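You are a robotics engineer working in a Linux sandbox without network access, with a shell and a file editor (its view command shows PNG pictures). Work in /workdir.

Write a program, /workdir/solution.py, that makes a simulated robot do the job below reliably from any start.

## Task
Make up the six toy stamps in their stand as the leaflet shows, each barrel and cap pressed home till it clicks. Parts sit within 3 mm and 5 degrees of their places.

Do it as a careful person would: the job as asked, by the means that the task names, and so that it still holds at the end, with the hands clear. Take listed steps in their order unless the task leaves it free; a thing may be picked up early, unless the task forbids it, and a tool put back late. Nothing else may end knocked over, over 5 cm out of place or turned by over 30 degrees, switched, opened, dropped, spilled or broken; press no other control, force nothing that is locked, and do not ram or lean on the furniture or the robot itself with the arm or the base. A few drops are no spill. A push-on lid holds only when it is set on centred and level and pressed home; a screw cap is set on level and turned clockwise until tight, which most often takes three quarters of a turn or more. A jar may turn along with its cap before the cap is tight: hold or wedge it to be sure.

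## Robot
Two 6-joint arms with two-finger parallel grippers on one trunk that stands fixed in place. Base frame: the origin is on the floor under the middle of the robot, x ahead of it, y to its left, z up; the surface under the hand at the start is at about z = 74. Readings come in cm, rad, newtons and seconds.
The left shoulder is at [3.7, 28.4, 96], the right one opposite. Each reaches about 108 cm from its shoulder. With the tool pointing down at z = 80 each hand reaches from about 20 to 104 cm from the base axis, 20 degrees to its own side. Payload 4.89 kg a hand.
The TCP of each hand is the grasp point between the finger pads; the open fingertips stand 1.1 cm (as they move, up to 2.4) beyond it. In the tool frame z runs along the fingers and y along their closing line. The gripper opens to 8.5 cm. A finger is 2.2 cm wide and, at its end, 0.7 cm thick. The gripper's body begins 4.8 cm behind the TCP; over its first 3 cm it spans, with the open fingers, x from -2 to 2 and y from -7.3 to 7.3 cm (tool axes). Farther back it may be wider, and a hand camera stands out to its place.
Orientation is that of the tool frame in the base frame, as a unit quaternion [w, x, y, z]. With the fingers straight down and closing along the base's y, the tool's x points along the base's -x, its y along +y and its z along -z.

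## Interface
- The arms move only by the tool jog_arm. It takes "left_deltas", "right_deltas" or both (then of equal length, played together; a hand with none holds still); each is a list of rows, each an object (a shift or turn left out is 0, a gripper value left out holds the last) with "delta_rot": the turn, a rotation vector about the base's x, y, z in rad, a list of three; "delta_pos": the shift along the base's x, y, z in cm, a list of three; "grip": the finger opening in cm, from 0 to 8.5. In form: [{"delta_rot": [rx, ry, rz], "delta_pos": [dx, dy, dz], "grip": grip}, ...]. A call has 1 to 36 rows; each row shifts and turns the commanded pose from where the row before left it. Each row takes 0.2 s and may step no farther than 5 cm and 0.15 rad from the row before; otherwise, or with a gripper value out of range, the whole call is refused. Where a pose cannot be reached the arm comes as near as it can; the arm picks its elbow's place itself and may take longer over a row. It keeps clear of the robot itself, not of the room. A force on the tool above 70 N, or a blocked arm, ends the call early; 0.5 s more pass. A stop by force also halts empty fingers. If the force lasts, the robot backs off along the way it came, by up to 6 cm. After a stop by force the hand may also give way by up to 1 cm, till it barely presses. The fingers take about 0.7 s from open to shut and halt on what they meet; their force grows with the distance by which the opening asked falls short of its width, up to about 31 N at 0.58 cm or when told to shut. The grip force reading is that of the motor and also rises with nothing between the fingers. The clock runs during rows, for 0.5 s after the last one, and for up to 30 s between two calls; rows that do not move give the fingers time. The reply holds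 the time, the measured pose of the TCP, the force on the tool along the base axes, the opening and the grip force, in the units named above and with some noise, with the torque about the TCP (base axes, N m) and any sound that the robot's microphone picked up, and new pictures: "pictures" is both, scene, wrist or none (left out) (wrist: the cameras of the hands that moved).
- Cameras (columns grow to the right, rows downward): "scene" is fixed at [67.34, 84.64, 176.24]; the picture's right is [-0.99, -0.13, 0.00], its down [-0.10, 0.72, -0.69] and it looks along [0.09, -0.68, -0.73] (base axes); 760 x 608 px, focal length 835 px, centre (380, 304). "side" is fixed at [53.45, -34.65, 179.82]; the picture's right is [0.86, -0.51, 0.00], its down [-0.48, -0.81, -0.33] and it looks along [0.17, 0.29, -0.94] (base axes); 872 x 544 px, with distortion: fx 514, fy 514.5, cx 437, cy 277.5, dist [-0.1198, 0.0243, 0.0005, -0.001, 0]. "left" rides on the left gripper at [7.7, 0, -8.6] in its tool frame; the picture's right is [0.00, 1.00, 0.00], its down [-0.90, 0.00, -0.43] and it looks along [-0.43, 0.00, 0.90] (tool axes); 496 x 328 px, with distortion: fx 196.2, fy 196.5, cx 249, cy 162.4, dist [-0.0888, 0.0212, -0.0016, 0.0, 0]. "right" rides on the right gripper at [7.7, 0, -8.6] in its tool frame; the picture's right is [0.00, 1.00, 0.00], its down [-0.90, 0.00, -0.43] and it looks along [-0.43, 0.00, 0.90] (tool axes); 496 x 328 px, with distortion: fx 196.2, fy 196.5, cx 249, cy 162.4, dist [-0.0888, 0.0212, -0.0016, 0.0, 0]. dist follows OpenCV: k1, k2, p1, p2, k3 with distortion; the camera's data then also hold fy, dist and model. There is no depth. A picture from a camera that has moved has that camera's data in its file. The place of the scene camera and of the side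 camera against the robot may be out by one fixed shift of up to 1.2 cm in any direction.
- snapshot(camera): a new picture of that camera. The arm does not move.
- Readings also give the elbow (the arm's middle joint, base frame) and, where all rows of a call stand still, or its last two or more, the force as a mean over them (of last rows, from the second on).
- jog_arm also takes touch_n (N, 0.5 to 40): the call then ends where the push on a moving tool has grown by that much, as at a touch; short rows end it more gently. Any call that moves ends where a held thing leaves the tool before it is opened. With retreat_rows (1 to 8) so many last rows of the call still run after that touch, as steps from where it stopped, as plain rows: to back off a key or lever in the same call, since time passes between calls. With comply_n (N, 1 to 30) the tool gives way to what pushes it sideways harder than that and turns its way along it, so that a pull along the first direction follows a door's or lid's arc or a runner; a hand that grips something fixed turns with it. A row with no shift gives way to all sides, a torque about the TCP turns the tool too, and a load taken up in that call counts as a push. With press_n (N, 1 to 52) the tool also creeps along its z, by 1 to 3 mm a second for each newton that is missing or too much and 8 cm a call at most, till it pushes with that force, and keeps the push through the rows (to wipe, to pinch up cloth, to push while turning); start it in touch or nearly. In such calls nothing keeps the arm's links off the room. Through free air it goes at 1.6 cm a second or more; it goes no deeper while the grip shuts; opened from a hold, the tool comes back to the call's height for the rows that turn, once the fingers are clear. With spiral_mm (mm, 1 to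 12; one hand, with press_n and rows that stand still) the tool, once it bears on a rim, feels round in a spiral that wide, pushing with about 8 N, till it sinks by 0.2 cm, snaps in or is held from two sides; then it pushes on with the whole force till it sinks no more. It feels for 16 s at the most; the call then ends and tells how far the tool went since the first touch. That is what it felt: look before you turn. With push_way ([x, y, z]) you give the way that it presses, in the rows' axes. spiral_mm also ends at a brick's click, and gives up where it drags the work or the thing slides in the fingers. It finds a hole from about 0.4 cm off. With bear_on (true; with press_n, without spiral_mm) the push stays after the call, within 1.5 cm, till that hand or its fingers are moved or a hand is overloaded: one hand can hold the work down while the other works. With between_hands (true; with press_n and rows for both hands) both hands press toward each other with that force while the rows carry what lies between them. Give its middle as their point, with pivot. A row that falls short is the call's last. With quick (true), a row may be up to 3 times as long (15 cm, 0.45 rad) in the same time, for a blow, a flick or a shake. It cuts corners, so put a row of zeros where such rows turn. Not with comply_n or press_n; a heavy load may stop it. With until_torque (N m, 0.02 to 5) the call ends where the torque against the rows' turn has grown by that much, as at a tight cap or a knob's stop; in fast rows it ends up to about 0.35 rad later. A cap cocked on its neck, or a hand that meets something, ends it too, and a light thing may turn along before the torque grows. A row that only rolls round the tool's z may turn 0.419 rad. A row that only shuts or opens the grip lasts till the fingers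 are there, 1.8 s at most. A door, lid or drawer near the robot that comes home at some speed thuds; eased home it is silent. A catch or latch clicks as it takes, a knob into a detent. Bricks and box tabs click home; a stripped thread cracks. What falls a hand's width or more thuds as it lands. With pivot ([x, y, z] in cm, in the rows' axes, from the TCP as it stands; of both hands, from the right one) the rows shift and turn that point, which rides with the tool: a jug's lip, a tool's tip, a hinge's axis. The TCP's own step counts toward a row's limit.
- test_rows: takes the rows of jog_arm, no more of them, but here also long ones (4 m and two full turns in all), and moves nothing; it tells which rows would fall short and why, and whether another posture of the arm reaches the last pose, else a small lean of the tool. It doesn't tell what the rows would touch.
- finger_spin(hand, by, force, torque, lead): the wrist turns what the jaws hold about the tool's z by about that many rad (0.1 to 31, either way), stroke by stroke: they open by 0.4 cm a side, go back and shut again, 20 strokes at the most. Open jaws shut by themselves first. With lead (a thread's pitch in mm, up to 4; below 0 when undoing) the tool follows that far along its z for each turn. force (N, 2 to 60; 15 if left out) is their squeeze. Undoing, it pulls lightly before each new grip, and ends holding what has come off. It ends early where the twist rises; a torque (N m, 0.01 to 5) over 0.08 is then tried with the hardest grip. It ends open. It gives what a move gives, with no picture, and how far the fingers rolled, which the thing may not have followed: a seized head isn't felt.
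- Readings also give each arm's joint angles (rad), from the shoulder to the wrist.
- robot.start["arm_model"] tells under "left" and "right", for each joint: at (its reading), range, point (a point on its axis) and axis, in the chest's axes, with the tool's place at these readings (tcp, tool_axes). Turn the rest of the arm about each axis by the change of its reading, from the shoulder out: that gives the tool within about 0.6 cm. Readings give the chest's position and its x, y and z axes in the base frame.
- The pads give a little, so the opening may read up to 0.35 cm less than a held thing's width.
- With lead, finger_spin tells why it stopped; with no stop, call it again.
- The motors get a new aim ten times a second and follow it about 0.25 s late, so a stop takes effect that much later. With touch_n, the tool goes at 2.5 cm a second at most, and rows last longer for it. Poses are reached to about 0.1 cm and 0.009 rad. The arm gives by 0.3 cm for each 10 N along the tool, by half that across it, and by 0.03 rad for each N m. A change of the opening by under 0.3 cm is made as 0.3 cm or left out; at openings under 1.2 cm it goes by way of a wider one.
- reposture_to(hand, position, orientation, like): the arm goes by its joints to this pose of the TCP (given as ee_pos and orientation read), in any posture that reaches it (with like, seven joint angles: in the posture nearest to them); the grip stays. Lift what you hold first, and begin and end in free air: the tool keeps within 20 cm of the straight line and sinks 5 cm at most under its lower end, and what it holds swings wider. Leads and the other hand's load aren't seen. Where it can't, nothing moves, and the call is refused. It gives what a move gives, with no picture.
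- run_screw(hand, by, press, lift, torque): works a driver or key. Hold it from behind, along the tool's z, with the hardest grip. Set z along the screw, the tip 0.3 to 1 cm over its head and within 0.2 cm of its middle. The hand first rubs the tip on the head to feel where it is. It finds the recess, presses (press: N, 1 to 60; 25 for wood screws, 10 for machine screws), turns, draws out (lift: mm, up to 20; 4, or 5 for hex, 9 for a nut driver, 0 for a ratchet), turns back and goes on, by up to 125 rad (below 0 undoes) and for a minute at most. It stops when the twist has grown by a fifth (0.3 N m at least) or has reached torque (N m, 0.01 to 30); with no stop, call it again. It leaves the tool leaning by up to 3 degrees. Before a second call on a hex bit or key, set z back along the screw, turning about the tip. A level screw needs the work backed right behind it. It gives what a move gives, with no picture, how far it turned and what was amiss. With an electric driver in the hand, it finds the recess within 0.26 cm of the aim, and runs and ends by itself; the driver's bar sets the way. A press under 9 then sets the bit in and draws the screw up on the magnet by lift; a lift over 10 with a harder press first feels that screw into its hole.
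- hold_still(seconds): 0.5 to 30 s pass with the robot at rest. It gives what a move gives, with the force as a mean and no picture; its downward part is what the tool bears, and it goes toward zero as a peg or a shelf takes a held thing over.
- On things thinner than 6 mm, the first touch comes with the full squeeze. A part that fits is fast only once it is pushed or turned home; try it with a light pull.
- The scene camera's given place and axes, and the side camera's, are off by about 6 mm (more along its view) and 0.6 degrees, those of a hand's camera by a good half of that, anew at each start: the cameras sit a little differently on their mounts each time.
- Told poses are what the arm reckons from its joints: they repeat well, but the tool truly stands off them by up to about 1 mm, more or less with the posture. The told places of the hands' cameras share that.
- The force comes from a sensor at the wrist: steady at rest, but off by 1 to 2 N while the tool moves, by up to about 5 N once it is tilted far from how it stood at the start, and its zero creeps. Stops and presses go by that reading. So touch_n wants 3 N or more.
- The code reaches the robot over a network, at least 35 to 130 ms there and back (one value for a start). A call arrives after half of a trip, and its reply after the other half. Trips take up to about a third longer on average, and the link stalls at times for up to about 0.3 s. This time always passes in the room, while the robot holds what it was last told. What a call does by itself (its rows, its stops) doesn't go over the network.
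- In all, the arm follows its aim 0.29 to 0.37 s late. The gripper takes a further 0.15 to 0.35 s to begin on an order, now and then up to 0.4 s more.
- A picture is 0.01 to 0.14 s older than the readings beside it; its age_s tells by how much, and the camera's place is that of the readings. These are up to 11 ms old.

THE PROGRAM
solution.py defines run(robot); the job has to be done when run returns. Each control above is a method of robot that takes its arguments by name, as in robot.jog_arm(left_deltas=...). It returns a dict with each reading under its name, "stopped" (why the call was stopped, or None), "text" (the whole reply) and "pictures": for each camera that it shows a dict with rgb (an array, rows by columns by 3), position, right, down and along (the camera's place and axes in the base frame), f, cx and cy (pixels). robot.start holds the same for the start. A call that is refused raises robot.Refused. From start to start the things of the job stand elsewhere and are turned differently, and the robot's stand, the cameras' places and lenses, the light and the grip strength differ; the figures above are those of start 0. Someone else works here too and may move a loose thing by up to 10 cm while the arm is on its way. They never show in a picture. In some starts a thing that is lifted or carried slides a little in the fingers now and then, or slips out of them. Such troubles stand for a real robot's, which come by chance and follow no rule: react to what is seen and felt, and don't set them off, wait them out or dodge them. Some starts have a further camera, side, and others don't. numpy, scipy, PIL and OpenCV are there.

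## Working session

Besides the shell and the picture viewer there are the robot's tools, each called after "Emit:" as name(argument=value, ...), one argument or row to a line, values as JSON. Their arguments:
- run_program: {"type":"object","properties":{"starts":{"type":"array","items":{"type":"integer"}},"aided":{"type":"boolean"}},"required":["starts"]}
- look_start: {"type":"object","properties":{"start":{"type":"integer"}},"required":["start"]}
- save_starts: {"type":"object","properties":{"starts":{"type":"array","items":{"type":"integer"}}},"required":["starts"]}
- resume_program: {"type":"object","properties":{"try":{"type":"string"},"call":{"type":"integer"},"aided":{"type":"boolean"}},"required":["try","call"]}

Start 0 reads:
clock: 0.0
left_ee_pos: [64.52, 18.59, 103.15]
left_orientation: [0.0, 0.0, 1.0, 0.0]
left_ft_force: [0.0, 0.0, 0.0]
left_torque: [0.0, 0.0, 0.0]
left_gripper_width: 8.52
left_grip_force: 0.0
left_joint angles: [0.166, 0.321, 0.0, 1.48, 1.801, 1.571, 0.166]
left_elbow: [19.1, 39.11, 136.29]
right_ee_pos: [61.43, -33.97, 101.52]
right_orientation: [0.001, 0.0, 1.0, -0.001]
right_ft_force: [0.0, 0.0, 0.0]
right_torque: [0.0, 0.0, 0.0]
right_gripper_width: 8.52
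right_grip_force: 0.1
right_joint angles: [-0.096, 0.168, 0.0, 1.719, 1.888, 1.573, -0.096]
right_elbow: [13.12, -42.01, 137.89]
chest position: [-0.0, 0.0, 96.01]
chest axes: [[1.0, -0.0004, 0.0], [0.0004, 1.0, 0.0], [0.0, 0.0, 1.0]]
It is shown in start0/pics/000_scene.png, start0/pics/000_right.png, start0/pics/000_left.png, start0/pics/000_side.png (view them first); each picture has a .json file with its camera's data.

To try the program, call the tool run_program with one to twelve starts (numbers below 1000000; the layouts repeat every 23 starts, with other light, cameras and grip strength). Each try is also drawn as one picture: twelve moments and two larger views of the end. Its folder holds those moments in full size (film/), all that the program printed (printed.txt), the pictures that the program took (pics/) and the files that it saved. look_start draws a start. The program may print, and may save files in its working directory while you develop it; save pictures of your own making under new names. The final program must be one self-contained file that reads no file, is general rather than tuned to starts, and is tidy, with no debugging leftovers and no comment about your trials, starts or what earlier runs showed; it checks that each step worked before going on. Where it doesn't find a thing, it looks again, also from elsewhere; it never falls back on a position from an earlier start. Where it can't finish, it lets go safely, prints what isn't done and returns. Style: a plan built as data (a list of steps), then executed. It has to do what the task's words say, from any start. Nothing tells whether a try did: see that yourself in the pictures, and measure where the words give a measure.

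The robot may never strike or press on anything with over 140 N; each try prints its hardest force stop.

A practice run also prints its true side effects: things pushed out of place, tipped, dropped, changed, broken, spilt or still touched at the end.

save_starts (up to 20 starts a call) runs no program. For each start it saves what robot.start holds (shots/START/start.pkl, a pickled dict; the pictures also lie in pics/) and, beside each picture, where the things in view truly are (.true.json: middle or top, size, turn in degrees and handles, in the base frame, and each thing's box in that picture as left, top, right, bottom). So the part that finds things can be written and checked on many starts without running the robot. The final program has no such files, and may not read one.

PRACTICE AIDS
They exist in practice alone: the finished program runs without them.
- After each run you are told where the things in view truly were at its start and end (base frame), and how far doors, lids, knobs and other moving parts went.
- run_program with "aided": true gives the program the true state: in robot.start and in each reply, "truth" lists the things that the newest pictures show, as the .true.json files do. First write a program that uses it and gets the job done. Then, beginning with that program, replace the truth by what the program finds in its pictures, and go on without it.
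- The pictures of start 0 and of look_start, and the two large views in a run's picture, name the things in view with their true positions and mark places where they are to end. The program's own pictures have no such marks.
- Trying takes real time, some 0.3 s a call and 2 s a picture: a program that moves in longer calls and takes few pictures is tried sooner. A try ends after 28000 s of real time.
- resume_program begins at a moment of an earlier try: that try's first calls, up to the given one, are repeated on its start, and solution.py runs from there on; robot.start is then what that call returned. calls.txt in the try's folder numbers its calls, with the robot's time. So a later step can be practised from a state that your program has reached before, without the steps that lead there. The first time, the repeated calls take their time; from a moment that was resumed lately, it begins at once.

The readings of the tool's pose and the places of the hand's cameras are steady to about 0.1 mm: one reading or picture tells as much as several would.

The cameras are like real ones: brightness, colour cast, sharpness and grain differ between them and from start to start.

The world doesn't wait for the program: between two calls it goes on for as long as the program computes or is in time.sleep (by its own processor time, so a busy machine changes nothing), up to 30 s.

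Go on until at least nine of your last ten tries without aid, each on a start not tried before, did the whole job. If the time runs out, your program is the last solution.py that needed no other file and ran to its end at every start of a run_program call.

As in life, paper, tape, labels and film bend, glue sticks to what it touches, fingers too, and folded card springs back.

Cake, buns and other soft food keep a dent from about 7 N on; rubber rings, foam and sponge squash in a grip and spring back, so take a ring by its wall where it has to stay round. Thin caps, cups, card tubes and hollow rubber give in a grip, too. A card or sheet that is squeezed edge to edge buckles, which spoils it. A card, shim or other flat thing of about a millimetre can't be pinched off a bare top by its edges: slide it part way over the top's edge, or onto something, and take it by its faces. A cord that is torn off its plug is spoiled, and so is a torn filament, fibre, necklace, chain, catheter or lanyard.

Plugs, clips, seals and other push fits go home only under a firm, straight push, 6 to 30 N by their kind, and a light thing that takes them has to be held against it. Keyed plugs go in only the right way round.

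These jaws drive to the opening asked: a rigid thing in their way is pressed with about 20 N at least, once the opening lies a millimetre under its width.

```bash
cd /workdir; ls -laR . | head -50; for f in start0/pics/*.json; do echo $f; cat $f; echo; done; nproc; free -g; python3 -c "import cv2, scipy, numpy; print(cv2.__version__, scipy.__version__, numpy.__version__)"; pip list 2>/dev/null
```

```text
.:
total 16
drwxr-xr-x  4 agent agent 4096 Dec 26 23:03 .
drwxr-xr-x 22 root  root  4096 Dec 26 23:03 ..
drwxr-xr-x  2 agent agent 4096 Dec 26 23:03 pics
drwxr-xr-x  3 agent agent 4096 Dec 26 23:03 start0

./pics:
total 8
drwxr-xr-x 2 agent agent 4096 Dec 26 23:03 .
drwxr-xr-x 4 agent agent 4096 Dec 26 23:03 ..

./start0:
total 12
drwxr-xr-x 3 agent agent 4096 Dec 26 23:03 .
drwxr-xr-x 4 agent agent 4096 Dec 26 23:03 ..
drwxr-xr-x 2 agent agent 4096 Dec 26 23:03 pics

./start0/pics:
total 1764
drwxr-xr-x 2 agent agent   4096 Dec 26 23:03 .
drwxr-xr-x 3 agent agent   4096 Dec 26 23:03 ..
-rw-r--r-- 1 agent agent    269 Jan  1  1970 000_left.json
-rw-r--r-- 1 agent agent 214210 Jan  1  1970 000_left.png
-rw-r--r-- 1 agent agent    271 Jan  1  1970 000_right.json
-rw-r--r-- 1 agent agent 244580 Jan  1  1970 000_right.png
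-rw-r--r-- 1 agent agent    195 Jan  1  1970 000_scene.json
-rw-r--r-- 1 agent agent 668294 Jan  1  1970 000_scene.png
-rw-r--r-- 1 agent agent    274 Jan  1  1970 000_side.json
-rw-r--r-- 1 agent agent 644081 Jan  1  1970 000_side.png
start0/pics/000_left.json
{"position": [56.87, 18.58, 111.83], "right": [0.0021, 1.0, -0.0003], "down": [0.9033, -0.0018, 0.429], "along": [0.429, -0.0012, -0.9033], "f": 196.2, "cx": 249.0, "cy": 162.4, "fy": 196.5, "dist": [-0.0888, 0.0212, -0.0016, 0.0, 0], "model": "radial", "age_s": 0.069}
start0/pics/000_right.json
{"position": [53.8, -33.93, 109.99], "right": [0.0016, 1.0, -0.0028], "down": [0.9026, -0.0002, 0.4305], "along": [0.4305, -0.0031, -0.9026], "f": 196.2, "cx": 249.0, "cy": 162.4, "fy": 196.5, "dist": [-0.0888, 0.0212, -0.0016, 0.0, 0], "model": "radial", "age_s": 0.087}
start0/pics/000_scene.json
{"position": [67.34, 84.64, 176.24], "right": [-0.9912, -0.1326, 0.0], "down": [-0.0964, 0.721, -0.6861], "along": [0.091, -0.6801, -0.7275], "f": 835.2, "cx": 380.0, "cy": 304.0, "age_s": 0.087}
start0/pics/000_side.json
{"position": [53.45, -34.65, 179.82], "right": [0.8602, -0.5099, 0.0], "down": [-0.4811, -0.8116, -0.3315], "along": [0.169, 0.2852, -0.9435], "f": 514.0, "cx": 437.0, "cy": 277.5, "fy": 514.5, "dist": [-0.1198, 0.0243, 0.0005, -0.001, 0], "model": "radial", "age_s": 0.083}
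2
               total        used        free      shared  buff/cache   available
Mem:               3           0           3           0           0           3
Swap:              0           0           0
4.12.0 1.16.1 2.3.5
```

View /workdir/start0/pics/000_scene.png

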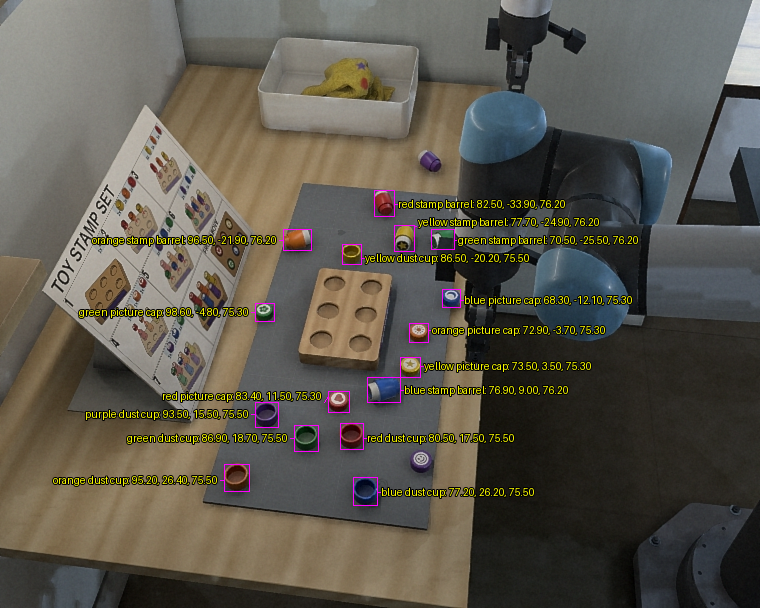

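View /workdir/start0/pics/000_right.png

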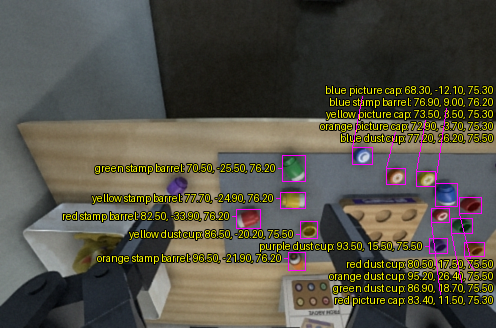

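View /workdir/start0/pics/000_left.png

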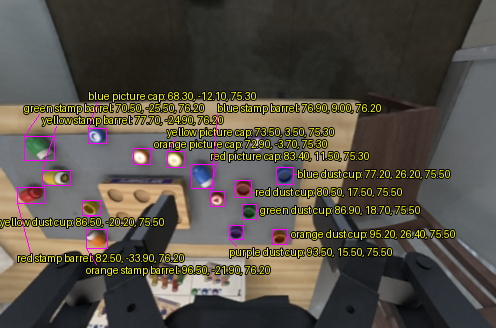

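View /workdir/start0/pics/000_side.png

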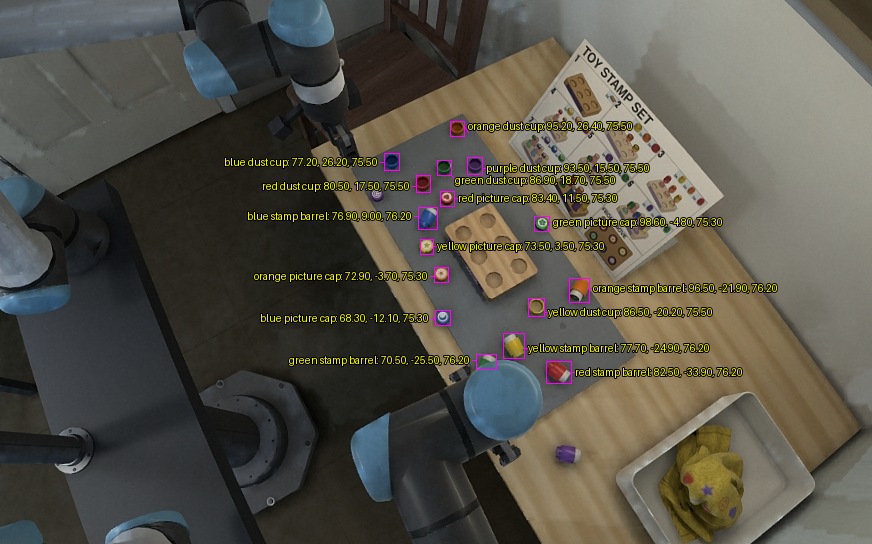

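Emit:
save_starts(
  starts=[0,1,2,3,4,5,6,7,8,9,10,11,12,13,14,15,16,17,18,19],
)

```text
shots/0: start.pkl, pics/000_scene.true.json, pics/000_right.true.json, pics/000_left.true.json, pics/000_side.true.json
shots/1: start.pkl, pics/000_scene.true.json, pics/000_right.true.json, pics/000_left.true.json, pics/000_side.true.json
shots/2: start.pkl, pics/000_scene.true.json, pics/000_right.true.json, pics/000_left.true.json, pics/000_side.true.json
shots/3: start.pkl, pics/000_scene.true.json, pics/000_right.true.json, pics/000_left.true.json, pics/000_side.true.json
shots/4: start.pkl, pics/000_scene.true.json, pics/000_right.true.json, pics/000_left.true.json, pics/000_side.true.json
shots/5: start.pkl, pics/000_scene.true.json, pics/000_right.true.json, pics/000_left.true.json, pics/000_side.true.json
shots/6: start.pkl, pics/000_scene.true.json, pics/000_right.true.json, pics/000_left.true.json, pics/000_side.true.json
shots/7: start.pkl, pics/000_scene.true.json, pics/000_right.true.json, pics/000_left.true.json, pics/000_side.true.json
shots/8: start.pkl, pics/000_scene.true.json, pics/000_right.true.json, pics/000_left.true.json, pics/000_side.true.json
shots/9: start.pkl, pics/000_scene.true.json, pics/000_right.true.json, pics/000_left.true.json, pics/000_side.true.json
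shots/10: start.pkl, pics/000_scene.true.json, pics/000_right.true.json, pics/000_left.true.json, pics/000_side.true.json
shots/11: start.pkl, pics/000_scene.true.json, pics/000_right.true.json, pics/000_left.true.json, pics/000_side.true.json
shots/12: start.pkl, pics/000_scene.true.json, pics/000_right.true.json, pics/000_left.true.json, pics/000_side.true.json
shots/13: start.pkl, pics/000_scene.true.json, pics/000_right.true.json, pics/000_left.true.json, pics/000_side.true.json
shots/14: start.pkl, pics/000_scene.true.json, pics/000_right.true.json, pics/000_left.true.json, pics/000_side.true.json
shots/15: start.pkl, pics/000_scene.true.json, pics/000_right.true.json, pics/000_left.true.json, pics/000_side.true.json
shots/16: start.pkl, pics/000_scene.true.json, pics/000_right.true.json, pics/000_left.true.json, pics/000_side.true.json
shots/17: start.pkl, pics/000_scene.true.json, pics/000_right.true.json, pics/000_left.true.json, pics/000_side.true.json
shots/18: start.pkl, pics/000_scene.true.json, pics/000_right.true.json, pics/000_left.true.json, pics/000_side.true.json
shots/19: start.pkl, pics/000_scene.true.json, pics/000_right.true.json, pics/000_left.true.json, pics/000_side.true.json
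```

Emit:
save_starts(
  starts=[20,21,22],
)

```text
shots/20: start.pkl, pics/000_scene.true.json, pics/000_right.true.json, pics/000_left.true.json, pics/000_side.true.json
shots/21: start.pkl, pics/000_scene.true.json, pics/000_right.true.json, pics/000_left.true.json, pics/000_side.true.json
shots/22: start.pkl, pics/000_scene.true.json, pics/000_right.true.json, pics/000_left.true.json, pics/000_side.true.json
```

```bash
cd /workdir; ls shots/0/pics; cat shots/0/pics/000_side.true.json; echo; python3 -c "
import pickle
s=pickle.load(open('shots/0/start.pkl','rb'))
for k,v in s.items():
    if k=='pictures':
        for c,p in v.items(): print(c,{a:(b if a!='rgb' else b.shape) for a,b in p.items()})
    else: print(k,repr(v))
"
```

```text
000_left.json
000_left.png
000_left.true.json
000_right.json
000_right.png
000_right.true.json
000_scene.json
000_scene.png
000_scene.true.json
000_side.json
000_side.png
000_side.true.json
{"time_s": 0.0, "things": [{"name": "red dust cup", "centre": [80.5, 17.5, 75.5], "size": [3.4, 3.4, 1.8], "yaw": -146.0, "tilt": 0, "foot_top_z": [74.6, 76.4], "box": [416, 175, 430, 192]}, {"name": "orange dust cup", "centre": [95.2, 26.4, 75.5], "size": [3.4, 3.4, 1.8], "yaw": 127.0, "tilt": 0, "foot_top_z": [74.6, 76.4], "box": [450, 121, 464, 136]}, {"name": "yellow dust cup", "centre": [86.5, -20.2, 75.5], "size": [3.4, 3.4, 1.8], "yaw": 95.0, "tilt": 0, "foot_top_z": [74.6, 76.4], "box": [528, 298, 544, 316]}, {"name": "green dust cup", "centre": [86.9, 18.7, 75.5], "size": [3.4, 3.4, 1.8], "yaw": -96.0, "tilt": 0, "foot_top_z": [74.6, 76.4], "box": [437, 160, 451, 175]}, {"name": "blue dust cup", "centre": [77.2, 26.2, 75.5], "size": [3.4, 3.4, 1.8], "yaw": -40.0, "tilt": 0, "foot_top_z": [74.6, 76.4], "box": [384, 153, 399, 170]},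 {"name": "purple dust cup", "centre": [93.5, 15.5, 75.5], "size": [3.4, 3.4, 1.8], "yaw": -123.0, "tilt": 0, "foot_top_z": [74.6, 76.4], "box": [467, 157, 482, 174]}, {"name": "red stamp barrel", "centre": [82.5, -33.9, 76.2], "size": [3.3, 3.3, 4.5], "yaw": 109.0, "tilt": 94, "foot_top_z": [74.4, 78.0], "box": [546, 361, 571, 383]}, {"name": "red picture cap", "centre": [83.4, 11.5, 75.3], "size": [3.1, 3.1, 1.4], "yaw": 122.0, "tilt": 0, "foot_top_z": [74.6, 76.0], "box": [440, 191, 454, 206]}, {"name": "orange stamp barrel", "centre": [96.5, -21.9, 76.2], "size": [3.3, 3.3, 4.5], "yaw": 24.0, "tilt": 94, "foot_top_z": [74.4, 78.0], "box": [569, 278, 589, 302]}, {"name": "orange picture cap", "centre": [72.9, -3.7, 75.3], "size": [3.1, 3.1, 1.4], "yaw": -116.0, "tilt": 0, "foot_top_z": [74.6, 76.0], "box": [434, 267, 448, 282]}, {"name": "yellow stamp barrel", "centre": [77.7, -24.9, 76.2], "size": [3.3, 3.3, 4.5], "yaw": -87.0, "tilt": 94, "foot_top_z": [74.4, 78.0], "box": [503, 333, 524, 358]}, {"name": "yellow picture cap", "centre": [73.5, 3.5, 75.3], "size": [3.1, 3.1, 1.4], "yaw": 110.0, "tilt": 0, "foot_top_z": [74.6, 76.0], "box": [420, 239, 433, 254]}, {"name": "green stamp barrel", "centre": [70.5, -25.5, 76.2], "size": [3.3, 3.3, 4.5], "yaw": -141.0, "tilt": 94, "foot_top_z": [74.4, 78.0], "box": [476, 354, 496, 369]}, {"name": "green picture cap", "centre": [98.6, -4.8, 75.3], "size": [3.1, 3.1, 1.4], "yaw": -180.0, "tilt": 0, "foot_top_z": [74.6, 76.0], "box": [534, 216, 549, 231]}, {"name": "blue stamp barrel", "centre": [76.9, 9.0, 76.2], "size": [3.3, 3.3, 4.5], "yaw": -147.0, "tilt": 94, "foot_top_z": [74.4, 78.0], "box": [418, 207, 437, 229]}, {"name": "blue picture cap", "centre": [68.3, -12.1, 75.3], "size": [3.1, 3.1, 1.4], "yaw": 44.0, "tilt": 0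, "foot_top_z": [74.6, 76.0], "box": [435, 310, 450, 325]}]}
stopped None
text 'clock: 0.0\nleft_ee_pos: [64.52, 18.59, 103.15]\nleft_orientation: [0.0, 0.0, 1.0, 0.0]\nleft_ft_force: [0.0, 0.0, 0.0]\nleft_torque: [0.0, 0.0, 0.0]\nleft_gripper_width: 8.52\nleft_grip_force: 0.0\nleft_joint angles: [0.166, 0.321, 0.0, 1.48, 1.801, 1.571, 0.166]\nleft_elbow: [19.1, 39.11, 136.29]\nright_ee_pos: [61.43, -33.97, 101.52]\nright_orientation: [0.001, 0.0, 1.0, -0.001]\nright_ft_force: [0.0, 0.0, 0.0]\nright_torque: [0.0, 0.0, 0.0]\nright_gripper_width: 8.52\nright_grip_force: 0.1\nright_joint angles: [-0.096, 0.168, 0.0, 1.719, 1.888, 1.573, -0.096]\nright_elbow: [13.12, -42.01, 137.89]\nchest position: [-0.0, 0.0, 96.01]\nchest axes: [[1.0, -0.0004, 0.0], [0.0004, 1.0, 0.0], [0.0, 0.0, 1.0]]'
clock 0.0
left_ee_pos [64.52, 18.59, 103.15]
left_orientation [0.0, 0.0, 1.0, 0.0]
left_ft_force [0.0, 0.0, 0.0]
left_torque [0.0, 0.0, 0.0]
left_gripper_width 8.52
left_grip_force 0.0
left_joint angles [0.166, 0.321, 0.0, 1.48, 1.801, 1.571, 0.166]
left_elbow [19.1, 39.11, 136.29]
right_ee_pos [61.43, -33.97, 101.52]
right_orientation [0.001, 0.0, 1.0, -0.001]
right_ft_force [0.0, 0.0, 0.0]
right_torque [0.0, 0.0, 0.0]
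right_gripper_width 8.52
right_grip_force 0.1
right_joint angles [-0.096, 0.168, 0.0, 1.719, 1.888, 1.573, -0.096]
right_elbow [13.12, -42.01, 137.89]
chest position [-0.0, 0.0, 96.01]
chest axes [[1.0, -0.0004, 0.0], [0.0004, 1.0, 0.0], [0.0, 0.0, 1.0]]
scene {'position': array([ 67.34,  84.64, 176.24]), 'right': array([-0.9912, -0.1326,  0.    ]), 'down': array([-0.0964,  0.721 , -0.6861]), 'along': array([ 0.091 , -0.6801, -0.7275]), 'f': 835.2, 'cx': 380.0, 'cy': 304.0, 'age_s': 0.087, 'rgb': (608, 760, 3)}
right {'position': array([ 53.8 , -33.93, 109.99]), 'right': array([ 0.0016,  1.    , -0.0028]), 'down': array([ 9.026e-01, -2.000e-04,  4.305e-01]), 'along': array([ 0.4305, -0.0031, -0.9026]), 'f': 196.2, 'cx': 249.0, 'cy': 162.4, 'fy': 196.5, 'dist': array([-0.0888,  0.0212, -0.0016,  0.    ,  0.    ]), 'model': 'radial', 'age_s': 0.087, 'rgb': (328, 496, 3)}
left {'position': array([ 56.87,  18.58, 111.83]), 'right': array([ 2.1e-03,  1.0e+00, -3.0e-04]), 'down': array([ 0.9033, -0.0018,  0.429 ]), 'along': array([ 0.429 , -0.0012, -0.9033]), 'f': 196.2, 'cx': 249.0, 'cy': 162.4, 'fy': 196.5, 'dist': array([-0.0888,  0.0212, -0.0016,  0.    ,  0.    ]), 'model': 'radial', 'age_s': 0.069, 'rgb': (328, 496, 3)}
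side {'position': array([ 53.45, -34.65, 179.82]), 'right': array([ 0.8602, -0.5099,  0.    ]), 'down': array([-0.4811, -0.8116, -0.3315]), 'along': array([ 0.169 ,  0.2852, -0.9435]), 'f': 514.0, 'cx': 437.0, 'cy': 277.5, 'fy': 514.5, 'dist': array([-0.1198,  0.0243,  0.0005, -0.001 ,  0.    ]), 'model': 'radial', 'age_s': 0.083, 'rgb': (544, 872, 3)}
arm_model {'left': {'at': [0.16633, 0.32149, 0.0, 1.47969, 1.80066, 1.57115, 0.16633], 'range': [[-2.96706, 2.96706], [-1.65806, 1.95477], [0.0, 0.0], [0.03491, 2.86234], [-1.15192, 4.76475], [-2.96706, 2.96706], [-3.05433, 3.05433]], 'point': [[6.0, 42.0, 0.0], [3.72, 28.39, 0.0], [3.72, 28.39, 0.0], [19.13, 39.09, 40.32], [56.77, 32.77, 31.37], [54.67, 20.25, 31.37], [64.52, 18.6, 21.36]], 'axis': [[0.0, 0.0, -1.0], [0.1655, 0.9862, 0.0], [0.0, 0.0, 0.0], [0.1655, 0.9862, 0.0], [-0.1655, -0.9862, 0.0], [0.9862, -0.1655, -0.0006], [0.0005, -0.0005, 1.0]], 'slides': [False, False, False, False, False, False, False], 'tcp': [64.51, 18.6, 7.16], 'tool_axes': [[-1.0, -0.0001, 0.0005], [-0.0001, 1.0, 0.0005], [-0.0005, 0.0005, -1.0]]}, 'right': {'at': [-0.09634, 0.16842, 0.0, 1.71897, 1.8888, 1.57254, -0.09687], 'range': [[-2.96706, 2.96706], [-1.65806, 1.95477], [0.0, 0.0], [0.03491, 2.86234], [-1.15192, 4.76475], [-2.96706, 2.96706], [-3.05433, 3.05433]], 'point': [[6.0, -42.0, 0.0], [7.33, -28.26, 0.0], [7.33, -28.26, 0.0], [13.16, -41.99, 41.9], [50.23, -45.57, 29.69], [51.46, -32.93, 29.69], [61.42, -33.91, 19.71]], 'axis': [[0.0, 0.0, 1.0], [0.0962, 0.9954, 0.0], [0.0, 0.0, 0.0], [0.0962, 0.9954, 0.0], [-0.0962, -0.9954, 0.0], [-0.9954, 0.0962, -0.0014], [0.0012, -0.0018, -1.0]], 'slides': [False, False, False, False, False, False, False], 'tcp': [61.44, -33.94, 5.5], 'tool_axes': [[-1.0, -0.0004, -0.0012], [-0.0004, 1.0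, -0.0018], [0.0012, -0.0018, -1.0]]}}
```

```bash
cd /workdir; mkdir -p v; python3 -c "
from PIL import Image
im=Image.open('shots/0/pics/000_scene.png'); im.crop((30,90,490,540)).resize((1380,1350),Image.LANCZOS).save('v/a.png')
ims=[Image.open(f'shots/{i}/pics/000_scene.png').resize((506,405)) for i in range(1,13)]
W=Image.new('RGB',(506*4,405*3))
for i,m in enumerate(ims): W.paste(m,(506*(i%4),405*(i//4)))
W.save('v/b.png')
"
```

```text
(no output)
```

View /workdir/v/a.png

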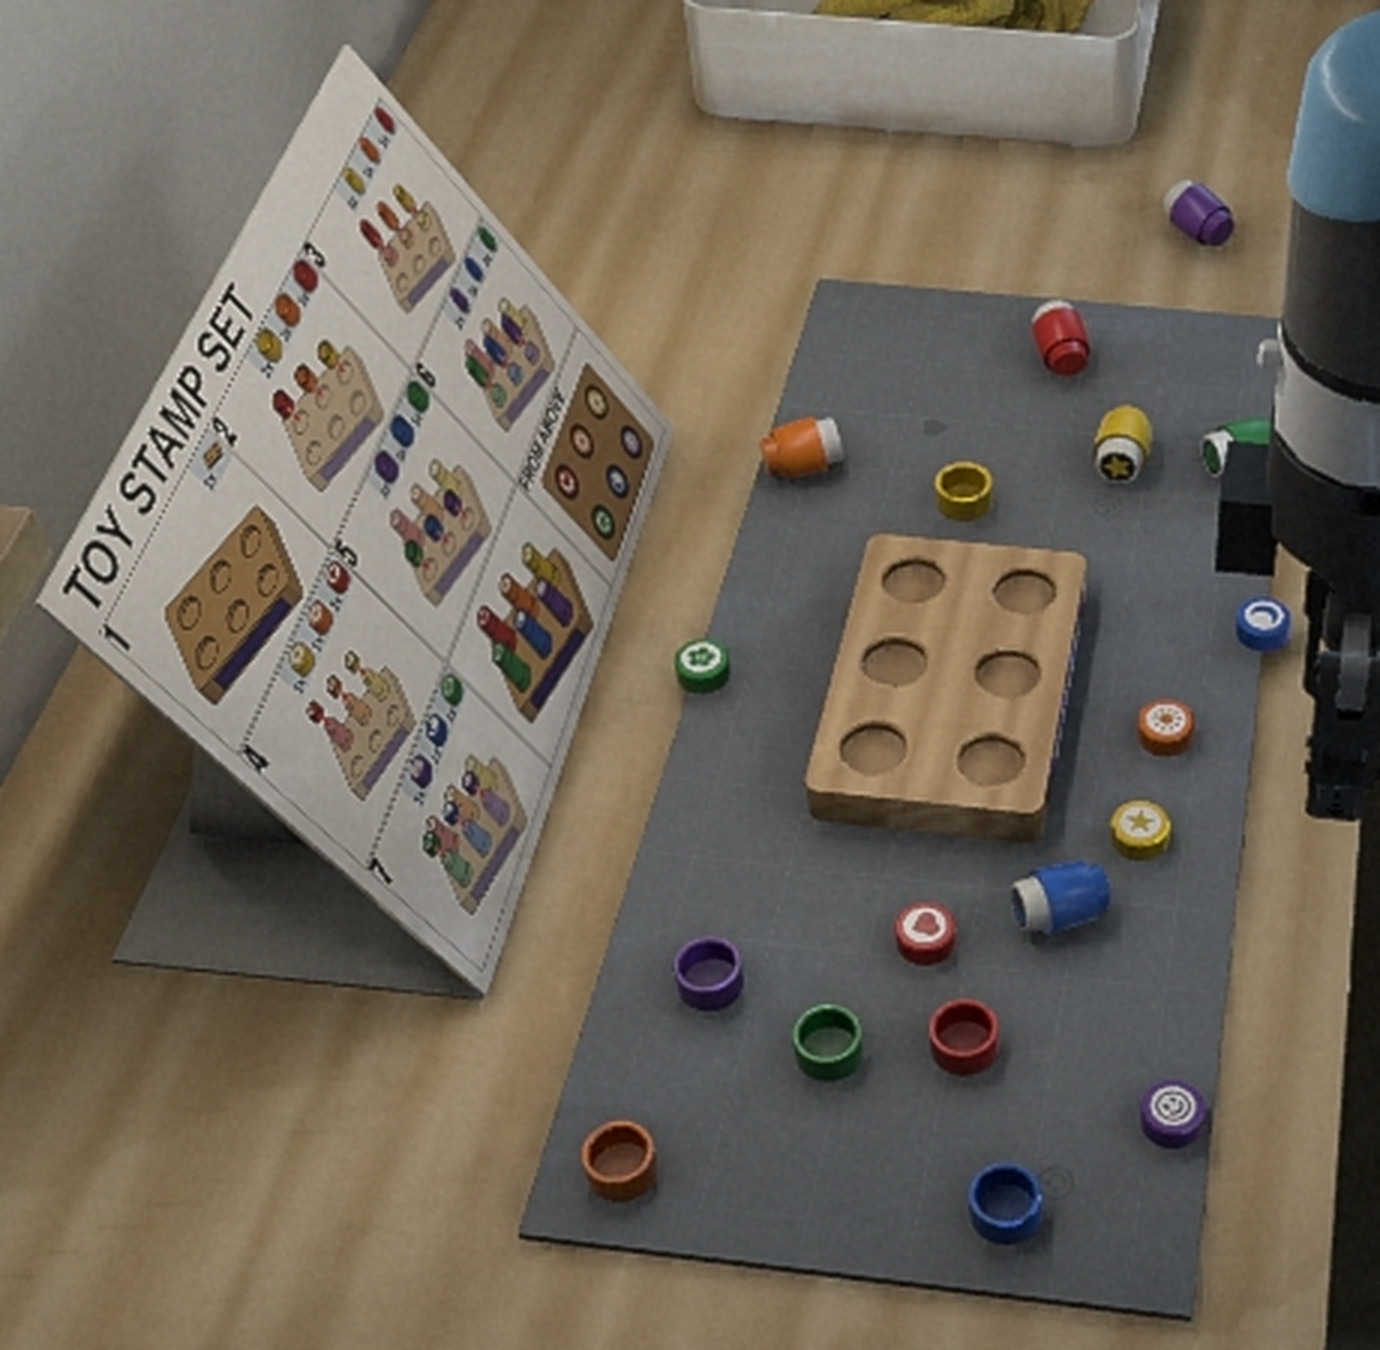

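View /workdir/v/b.png

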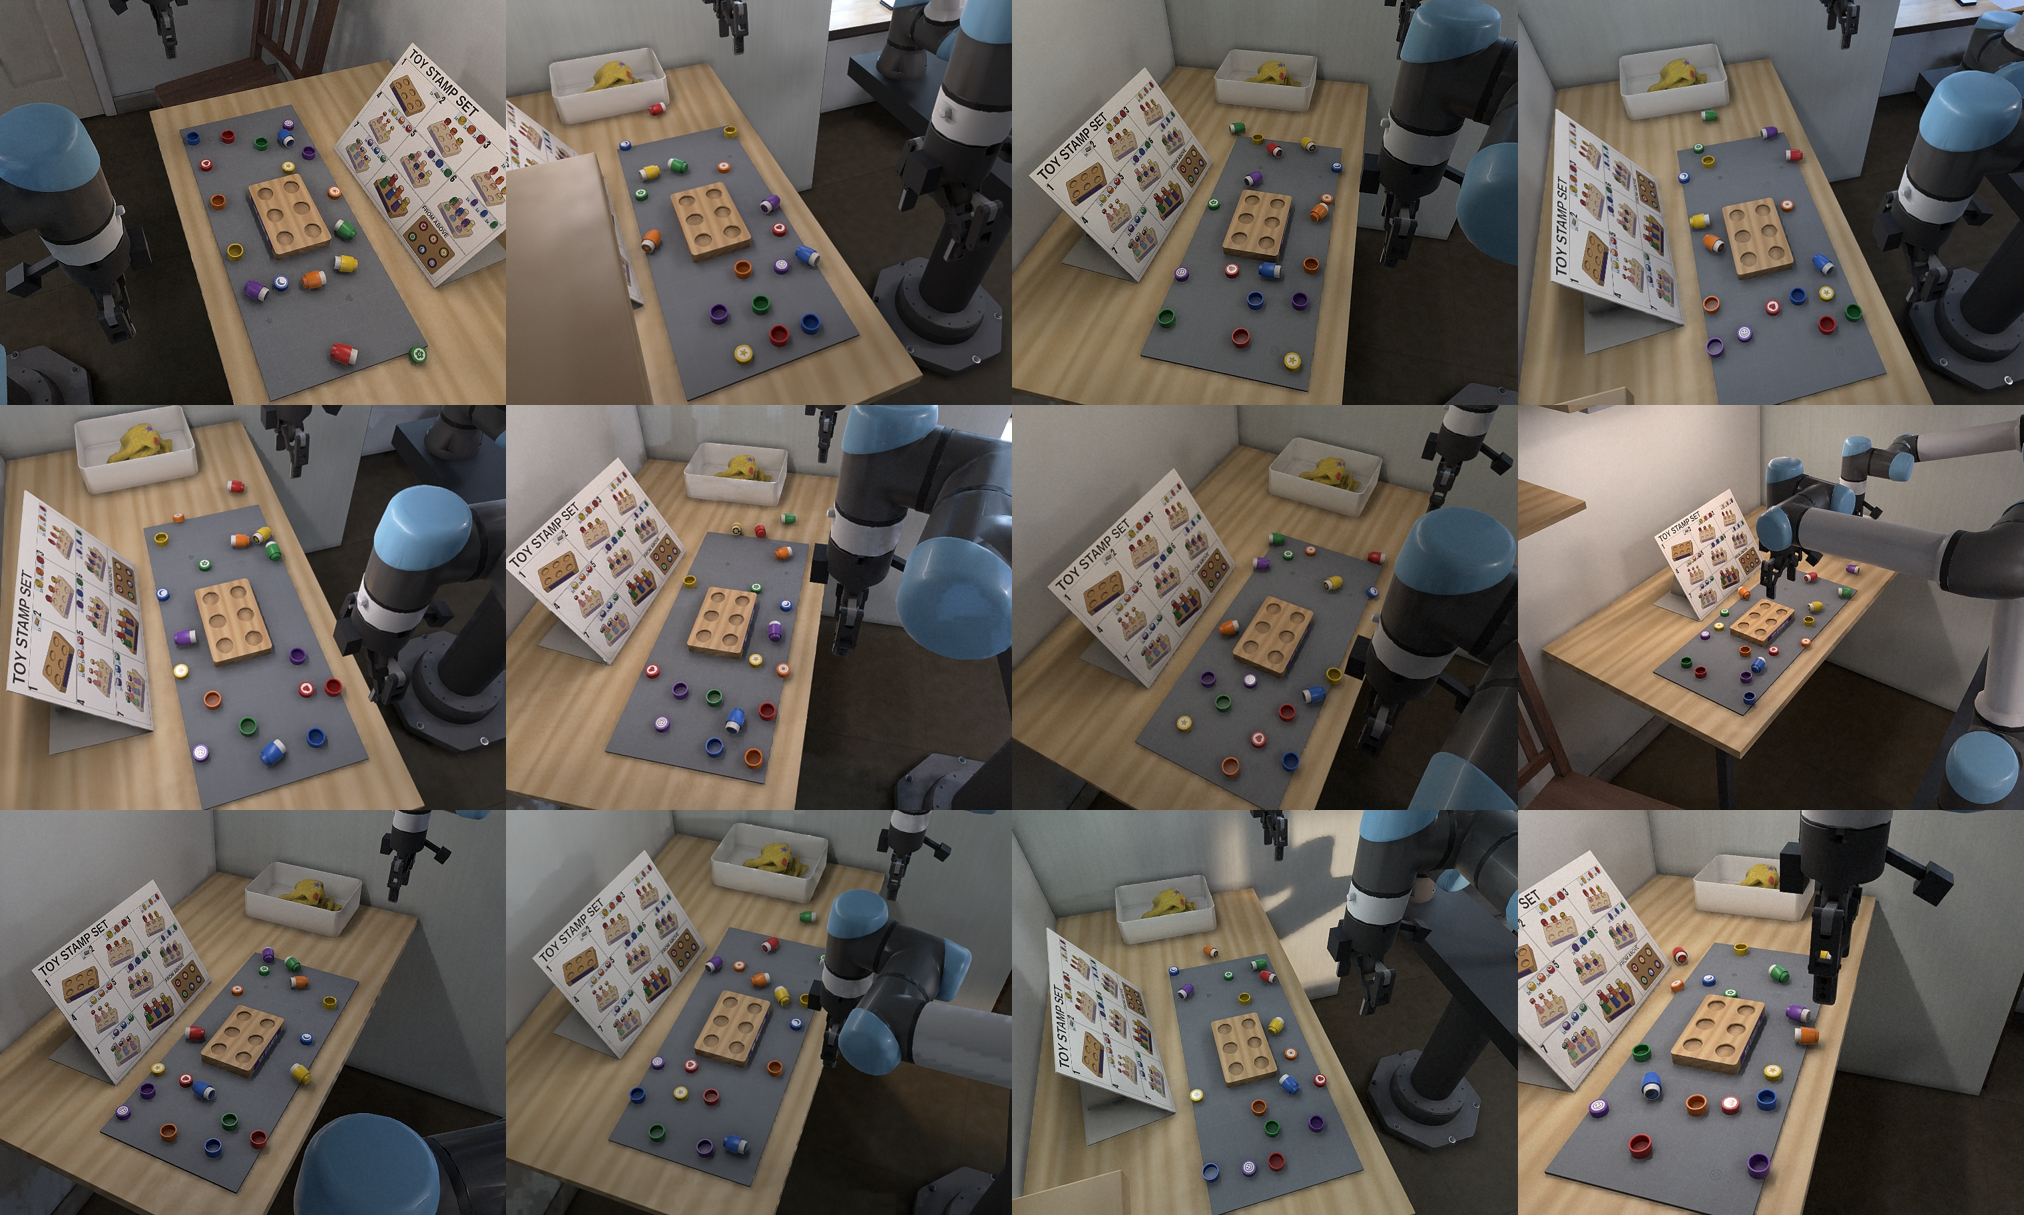

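```bash
cd /workdir; python3 -c "
import json,glob,pickle
import numpy as np
for i in range(23):
    T={}
    for f in glob.glob(f'shots/{i}/pics/*.true.json'):
        for t in json.load(open(f))['things']: T[t['name']]=t
    s=pickle.load(open(f'shots/{i}/start.pkl','rb'))
    c=np.array([t['centre'] for t in T.values()])
    print(i,len(T),list(s['pictures']),c.min(0),c.max(0),s['left_ee_pos'],s['right_ee_pos'],s['chest position'], s['chest axes'][0], set(t['tilt'] for t in T.values()))
    if i<2:
        for t in T.values(): print('   ',t)
"
```

```text
0 16 ['scene', 'right', 'left', 'side'] [ 68.3 -33.9  75.3] [98.6 26.4 76.2] [64.52, 18.59, 103.15] [61.43, -33.97, 101.52] [-0.0, 0.0, 96.01] [1.0, -0.0004, 0.0] {0, 94}
    {'name': 'red dust cup', 'centre': [80.5, 17.5, 75.5], 'size': [3.4, 3.4, 1.8], 'yaw': -146.0, 'tilt': 0, 'foot_top_z': [74.6, 76.4], 'box': [235, 180, 251, 197]}
    {'name': 'orange dust cup', 'centre': [95.2, 26.4, 75.5], 'size': [3.4, 3.4, 1.8], 'yaw': 127.0, 'tilt': 0, 'foot_top_z': [74.6, 76.4], 'box': [272, 229, 287, 244]}
    {'name': 'yellow dust cup', 'centre': [86.5, -20.2, 75.5], 'size': [3.4, 3.4, 1.8], 'yaw': 95.0, 'tilt': 0, 'foot_top_z': [74.6, 76.4], 'box': [82, 200, 100, 215]}
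    {'name': 'green dust cup', 'centre': [86.9, 18.7, 75.5], 'size': [3.4, 3.4, 1.8], 'yaw': -96.0, 'tilt': 0, 'foot_top_z': [74.6, 76.4], 'box': [242, 204, 256, 219]}
    {'name': 'blue dust cup', 'centre': [77.2, 26.2, 75.5], 'size': [3.4, 3.4, 1.8], 'yaw': -40.0, 'tilt': 0, 'foot_top_z': [74.6, 76.4], 'box': [276, 167, 293, 184]}
    {'name': 'purple dust cup', 'centre': [93.5, 15.5, 75.5], 'size': [3.4, 3.4, 1.8], 'yaw': -123.0, 'tilt': 0, 'foot_top_z': [74.6, 76.4], 'box': [229, 225, 243, 239]}
    {'name': 'red stamp barrel', 'centre': [82.5, -33.9, 76.2], 'size': [3.3, 3.3, 4.5], 'yaw': 109.0, 'tilt': 94, 'foot_top_z': [74.4, 78.0], 'box': [17, 187, 44, 203]}
    {'name': 'red picture cap', 'centre': [83.4, 11.5, 75.3], 'size': [3.1, 3.1, 1.4], 'yaw': 122.0, 'tilt': 0, 'foot_top_z': [74.6, 76.0], 'box': [210, 191, 224, 206]}
    {'name': 'orange stamp barrel', 'centre': [96.5, -21.9, 76.2], 'size': [3.3, 3.3, 4.5], 'yaw': 24.0, 'tilt': 94, 'foot_top_z': [74.4, 78.0], 'box': [86, 229, 107, 248]}
    {'name': 'orange picture cap', 'centre': [72.9, -3.7, 75.3], 'size': [3.1, 3.1, 1.4], 'yaw': -116.0, 'tilt': 0, 'foot_top_z': [74.6, 76.0], 'box': [133, 148, 150, 164]}
    {'name': 'yellow stamp barrel', 'centre': [77.7, -24.9, 76.2], 'size': [3.3, 3.3, 4.5], 'yaw': -87.0, 'tilt': 94, 'foot_top_z': [74.4, 78.0], 'box': [42, 170, 70, 185]}
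    {'name': 'yellow picture cap', 'centre': [73.5, 3.5, 75.3], 'size': [3.1, 3.1, 1.4], 'yaw': 110.0, 'tilt': 0, 'foot_top_z': [74.6, 76.0], 'box': [167, 151, 184, 167]}
    {'name': 'green stamp barrel', 'centre': [70.5, -25.5, 76.2], 'size': [3.3, 3.3, 4.5], 'yaw': -141.0, 'tilt': 94, 'foot_top_z': [74.4, 78.0], 'box': [24, 136, 54, 160]}
    {'name': 'green picture cap', 'centre': [98.6, -4.8, 75.3], 'size': [3.1, 3.1, 1.4], 'yaw': -180.0, 'tilt': 0, 'foot_top_z': [74.6, 76.0]}
    {'name': 'blue stamp barrel', 'centre': [76.9, 9.0, 76.2], 'size': [3.3, 3.3, 4.5], 'yaw': -147.0, 'tilt': 94, 'foot_top_z': [74.4, 78.0], 'box': [191, 164, 213, 188]}
    {'name': 'blue picture cap', 'centre': [68.3, -12.1, 75.3], 'size': [3.1, 3.1, 1.4], 'yaw': 44.0, 'tilt': 0, 'foot_top_z': [74.6, 76.0], 'box': [88, 128, 106, 143]}
1 16 ['scene', 'right', 'left', 'side'] [ 70.7 -35.8  75.1] [97.2 30.  76.2] [68.74, 35.19, 100.36] [50.68, -23.93, 104.4] [0.01, -0.01, 95.98] [1.0, -0.0004, 0.0] {0, 16, 94}
    {'name': 'red dust cup', 'centre': [79.2, 27.8, 75.5], 'size': [3.4, 3.4, 1.8], 'yaw': 114.0, 'tilt': 0, 'foot_top_z': [74.6, 76.4], 'box': [202, 161, 220, 180]}
    {'name': 'orange dust cup', 'centre': [71.2, 8.7, 75.5], 'size': [3.4, 3.4, 1.8], 'yaw': -142.0, 'tilt': 0, 'foot_top_z': [74.6, 76.4], 'box': [93, 121, 116, 142]}
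    {'name': 'yellow dust cup', 'centre': [71.0, -5.0, 75.5], 'size': [3.4, 3.4, 1.8], 'yaw': 41.0, 'tilt': 0, 'foot_top_z': [74.6, 76.4], 'box': [24, 122, 50, 141]}
    {'name': 'green dust cup', 'centre': [86.3, 22.8, 75.5], 'size': [3.4, 3.4, 1.8], 'yaw': 11.0, 'tilt': 0, 'foot_top_z': [74.6, 76.4], 'box': [182, 192, 200, 209]}
    {'name': 'blue dust cup', 'centre': [70.7, 30.0, 75.5], 'size': [3.4, 3.4, 1.8], 'yaw': -48.0, 'tilt': 0, 'foot_top_z': [74.6, 76.4], 'box': [209, 117, 230, 138]}
    {'name': 'purple dust cup', 'centre': [96.3, 16.3, 75.5], 'size': [3.4, 3.4, 1.8], 'yaw': -86.0, 'tilt': 0, 'foot_top_z': [74.6, 76.4], 'box': [171, 230, 178, 243]}
    {'name': 'red stamp barrel', 'centre': [83.2, -31.7, 76.2], 'size': [3.3, 3.3, 4.5], 'yaw': 142.0, 'tilt': 94, 'foot_top_z': [74.4, 78.0]}
    {'name': 'red picture cap', 'centre': [71.5, 20.5, 75.3], 'size': [3.1, 3.1, 1.4], 'yaw': -116.0, 'tilt': 0, 'foot_top_z': [74.6, 76.0], 'box': [157, 123, 177, 141]}
    {'name': 'orange stamp barrel', 'centre': [83.8, -16.4, 76.2], 'size': [3.3, 3.3, 4.5], 'yaw': 174.0, 'tilt': 94, 'foot_top_z': [74.4, 78.0], 'box': [0, 178, 27, 202]}
    {'name': 'orange picture cap', 'centre': [97.2, 3.1, 75.3], 'size': [3.1, 3.1, 1.4], 'yaw': -13.0, 'tilt': 0, 'foot_top_z': [74.6, 76.0], 'box': [111, 228, 126, 239]}
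    {'name': 'yellow stamp barrel', 'centre': [91.3, -15.0, 76.2], 'size': [3.3, 3.3, 4.5], 'yaw': -24.0, 'tilt': 94, 'foot_top_z': [74.4, 78.0], 'box': [25, 207, 46, 227]}
    {'name': 'yellow picture cap', 'centre': [89.9, 13.5, 75.3], 'size': [3.1, 3.1, 1.4], 'yaw': 35.0, 'tilt': 0, 'foot_top_z': [74.6, 76.0]}
    {'name': 'green stamp barrel', 'centre': [94.9, -7.6, 76.2], 'size': [3.3, 3.3, 4.5], 'yaw': -60.0, 'tilt': 94, 'foot_top_z': [74.4, 78.0], 'box': [61, 221, 84, 238]}
    {'name': 'green picture cap', 'centre': [96.2, -35.8, 75.1], 'size': [3.1, 3.1, 1.4], 'yaw': -9.0, 'tilt': 16, 'foot_top_z': [73.9, 76.2]}
    {'name': 'blue stamp barrel', 'centre': [92.5, 22.3, 76.2], 'size': [3.3, 3.3, 4.5], 'yaw': 102.0, 'tilt': 94, 'foot_top_z': [74.4, 78.0], 'box': [180, 217, 203, 234]}
    {'name': 'blue picture cap', 'centre': [77.6, -14.6, 75.3], 'size': [3.1, 3.1, 1.4], 'yaw': 3.0, 'tilt': 0, 'foot_top_z': [74.6, 76.0], 'box': [-1, 154, 22, 170]}
2 16 ['scene', 'right', 'left', 'side'] [ 64.5 -53.8  75.3] [92.5 26.7 76.2] [60.16, 33.1, 103.45] [66.66, -24.58, 105.58] [-0.01, -0.0, 96.01] [1.0, -0.0004, 0.0] {0, 94}
3 16 ['scene', 'right', 'left', 'side'] [ 63.9 -52.2  75.3] [95.1 16.  76.2] [55.39, 8.91, 104.61] [53.81, -42.87, 108.69] [-0.01, 0.0, 95.99] [1.0, 0.0, 0.0] {0, 94}
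4 16 ['scene', 'right', 'left', 'side'] [ 63.8 -56.4  75.3] [93.5 14.1 76.2] [64.33, 18.63, 101.95] [51.66, -41.25, 104.46] [-0.01, -0.01, 96.0] [1.0, 0.0, 0.0] {0, 94, 95}
5 16 ['scene', 'right', 'left', 'side'] [ 64.5 -47.2  75.2] [92.9 24.7 76.2] [66.56, 23.29, 99.48] [62.04, -23.45, 100.43] [-0.01, -0.0, 96.01] [1.0, -0.0004, 0.0] {0, 94, 22}
6 16 ['scene', 'right', 'left', 'side'] [ 63.6 -54.4  75.3] [92.1 21.5 76.2] [54.45, 13.18, 107.37] [62.04, -45.98, 103.04] [-0.0, -0.0, 95.99] [1.0, -0.0004, 0.0] {0, 110, 94, 79}
7 16 ['scene', 'right', 'left', 'side'] [ 62.9 -46.2  75.2] [93.5 21.5 76.2] [53.78, 15.76, 106.57] [56.06, -34.62, 105.57] [0.01, 0.03, 95.99] [1.0, 0.0, 0.0] {0, 24, 94}
8 16 ['scene', 'right', 'left', 'side'] [ 63.7 -35.5  75.1] [93.6 30.  76.2] [59.52, 23.55, 109.59] [63.72, -22.3, 100.74] [-0.01, 0.0, 95.98] [1.0, -0.0004, 0.0] {0, 18, 93, 94}
9 16 ['scene', 'right', 'left', 'side'] [ 68.5 -41.9  75.3] [97.6 20.  76.2] [42.73, 54.51, 109.69] [62.77, -47.43, 101.85] [-0.0, -0.0, 96.01] [1.0, -0.0004, 0.0] {0, 94, 95}
10 16 ['scene', 'right', 'left', 'side'] [ 65.2 -44.8  75.3] [92.8 31.  76.2] [53.47, 16.93, 102.22] [51.52, -31.45, 101.7] [0.0, 0.0, 96.01] [1.0, 0.0, 0.0] {0, 94}
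11 16 ['scene', 'right', 'left', 'side'] [ 64.4 -34.4  75.3] [93.  34.2 76.2] [63.71, 22.48, 109.06] [61.76, -29.39, 108.62] [-0.0, 0.0, 96.0] [1.0, -0.0004, 0.0] {0, 94}
12 16 ['scene', 'right', 'left', 'side'] [ 63.7 -38.3  75.1] [99.3 23.2 76.2] [56.58, 19.74, 108.59] [69.22, -34.63, 102.02] [0.02, 0.01, 96.02] [1.0, -0.0004, 0.0] {0, 19, 94, 95}
13 16 ['scene', 'right', 'left', 'side'] [ 65.  -32.   75.3] [93.5 30.1 76.2] [68.74, 39.34, 99.59] [51.57, -21.97, 106.85] [-0.02, -0.0, 96.0] [1.0, -0.0004, 0.0] {0, 94}
14 16 ['scene', 'right', 'left', 'side'] [ 64.3 -27.7  75.3] [93.7 36.4 76.2] [68.01, 40.72, 106.6] [53.52, -16.67, 102.27] [0.01, -0.0, 96.0] [1.0, -0.0004, 0.0] {0, 94, 95}
15 16 ['scene', 'right', 'left', 'side'] [ 69.6 -47.1  75.3] [97.9 25.  76.2] [59.71, 11.33, 104.46] [59.56, -27.7, 101.94] [-0.01, 0.02, 96.03] [1.0, -0.0004, 0.0] {0, 94}
16 16 ['scene', 'right', 'left', 'side'] [ 61.8 -34.6  75.3] [100.7  25.9  76.2] [65.79, 25.33, 103.52] [55.77, -31.14, 104.76] [0.0, -0.01, 96.01] [1.0, 0.0, 0.0] {0, 78, 94}
17 16 ['scene', 'right', 'left', 'side'] [ 63.7 -29.   75.1] [94.8 36.6 76.2] [51.82, 21.36, 103.93] [61.54, -20.0, 100.93] [0.01, -0.02, 95.99] [1.0, -0.0004, 0.0] {0, 19, 94, 95}
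18 16 ['scene', 'right', 'left', 'side'] [ 62.5 -29.2  75.1] [96.3 35.  76.2] [50.02, 25.26, 109.29] [64.41, -30.01, 103.86] [0.02, 0.01, 96.0] [1.0, -0.0004, 0.0] {0, 18, 93, 94}
19 16 ['scene', 'right', 'left', 'side'] [ 64.1 -35.3  75.3] [93.4 35.2 76.2] [70.93, 27.95, 99.96] [55.91, -26.89, 105.22] [0.0, -0.01, 95.99] [1.0, -0.0004, 0.0] {0, 94}
20 16 ['scene', 'right', 'left', 'side'] [ 67.7 -40.7  75.1] [98.5 23.  76.2] [62.43, 20.71, 100.99] [61.33, -26.87, 104.13] [-0.0, -0.0, 95.99] [1.0, -0.0004, 0.0] {0, 16, 20, 23, 93, 94}
21 16 ['scene', 'right', 'left', 'side'] [ 61.9 -43.3  75.3] [92.9 19.5 76.2] [54.83, 11.39, 102.82] [64.67, -45.52, 101.36] [0.02, -0.01, 96.0] [1.0, -0.0004, 0.0] {0, 76, 94}
22 16 ['scene', 'right', 'left', 'side'] [ 60.4 -38.7  75.3] [93.6 25.7 76.2] [58.71, 17.91, 105.73] [56.04, -25.87, 101.54] [0.0, -0.01, 95.99] [1.0, -0.0004, 0.0] {0, 92, 94}
```

```bash
cd /workdir; python3 -c "
from PIL import Image
ims=[Image.open(f'shots/{i}/pics/000_scene.png').resize((506,405)) for i in range(13,23)]
W=Image.new('RGB',(506*4,405*3))
for i,m in enumerate(ims): W.paste(m,(506*(i%4),405*(i//4)))
W.save('v/b.png')
"
```

```text
(no output)
```

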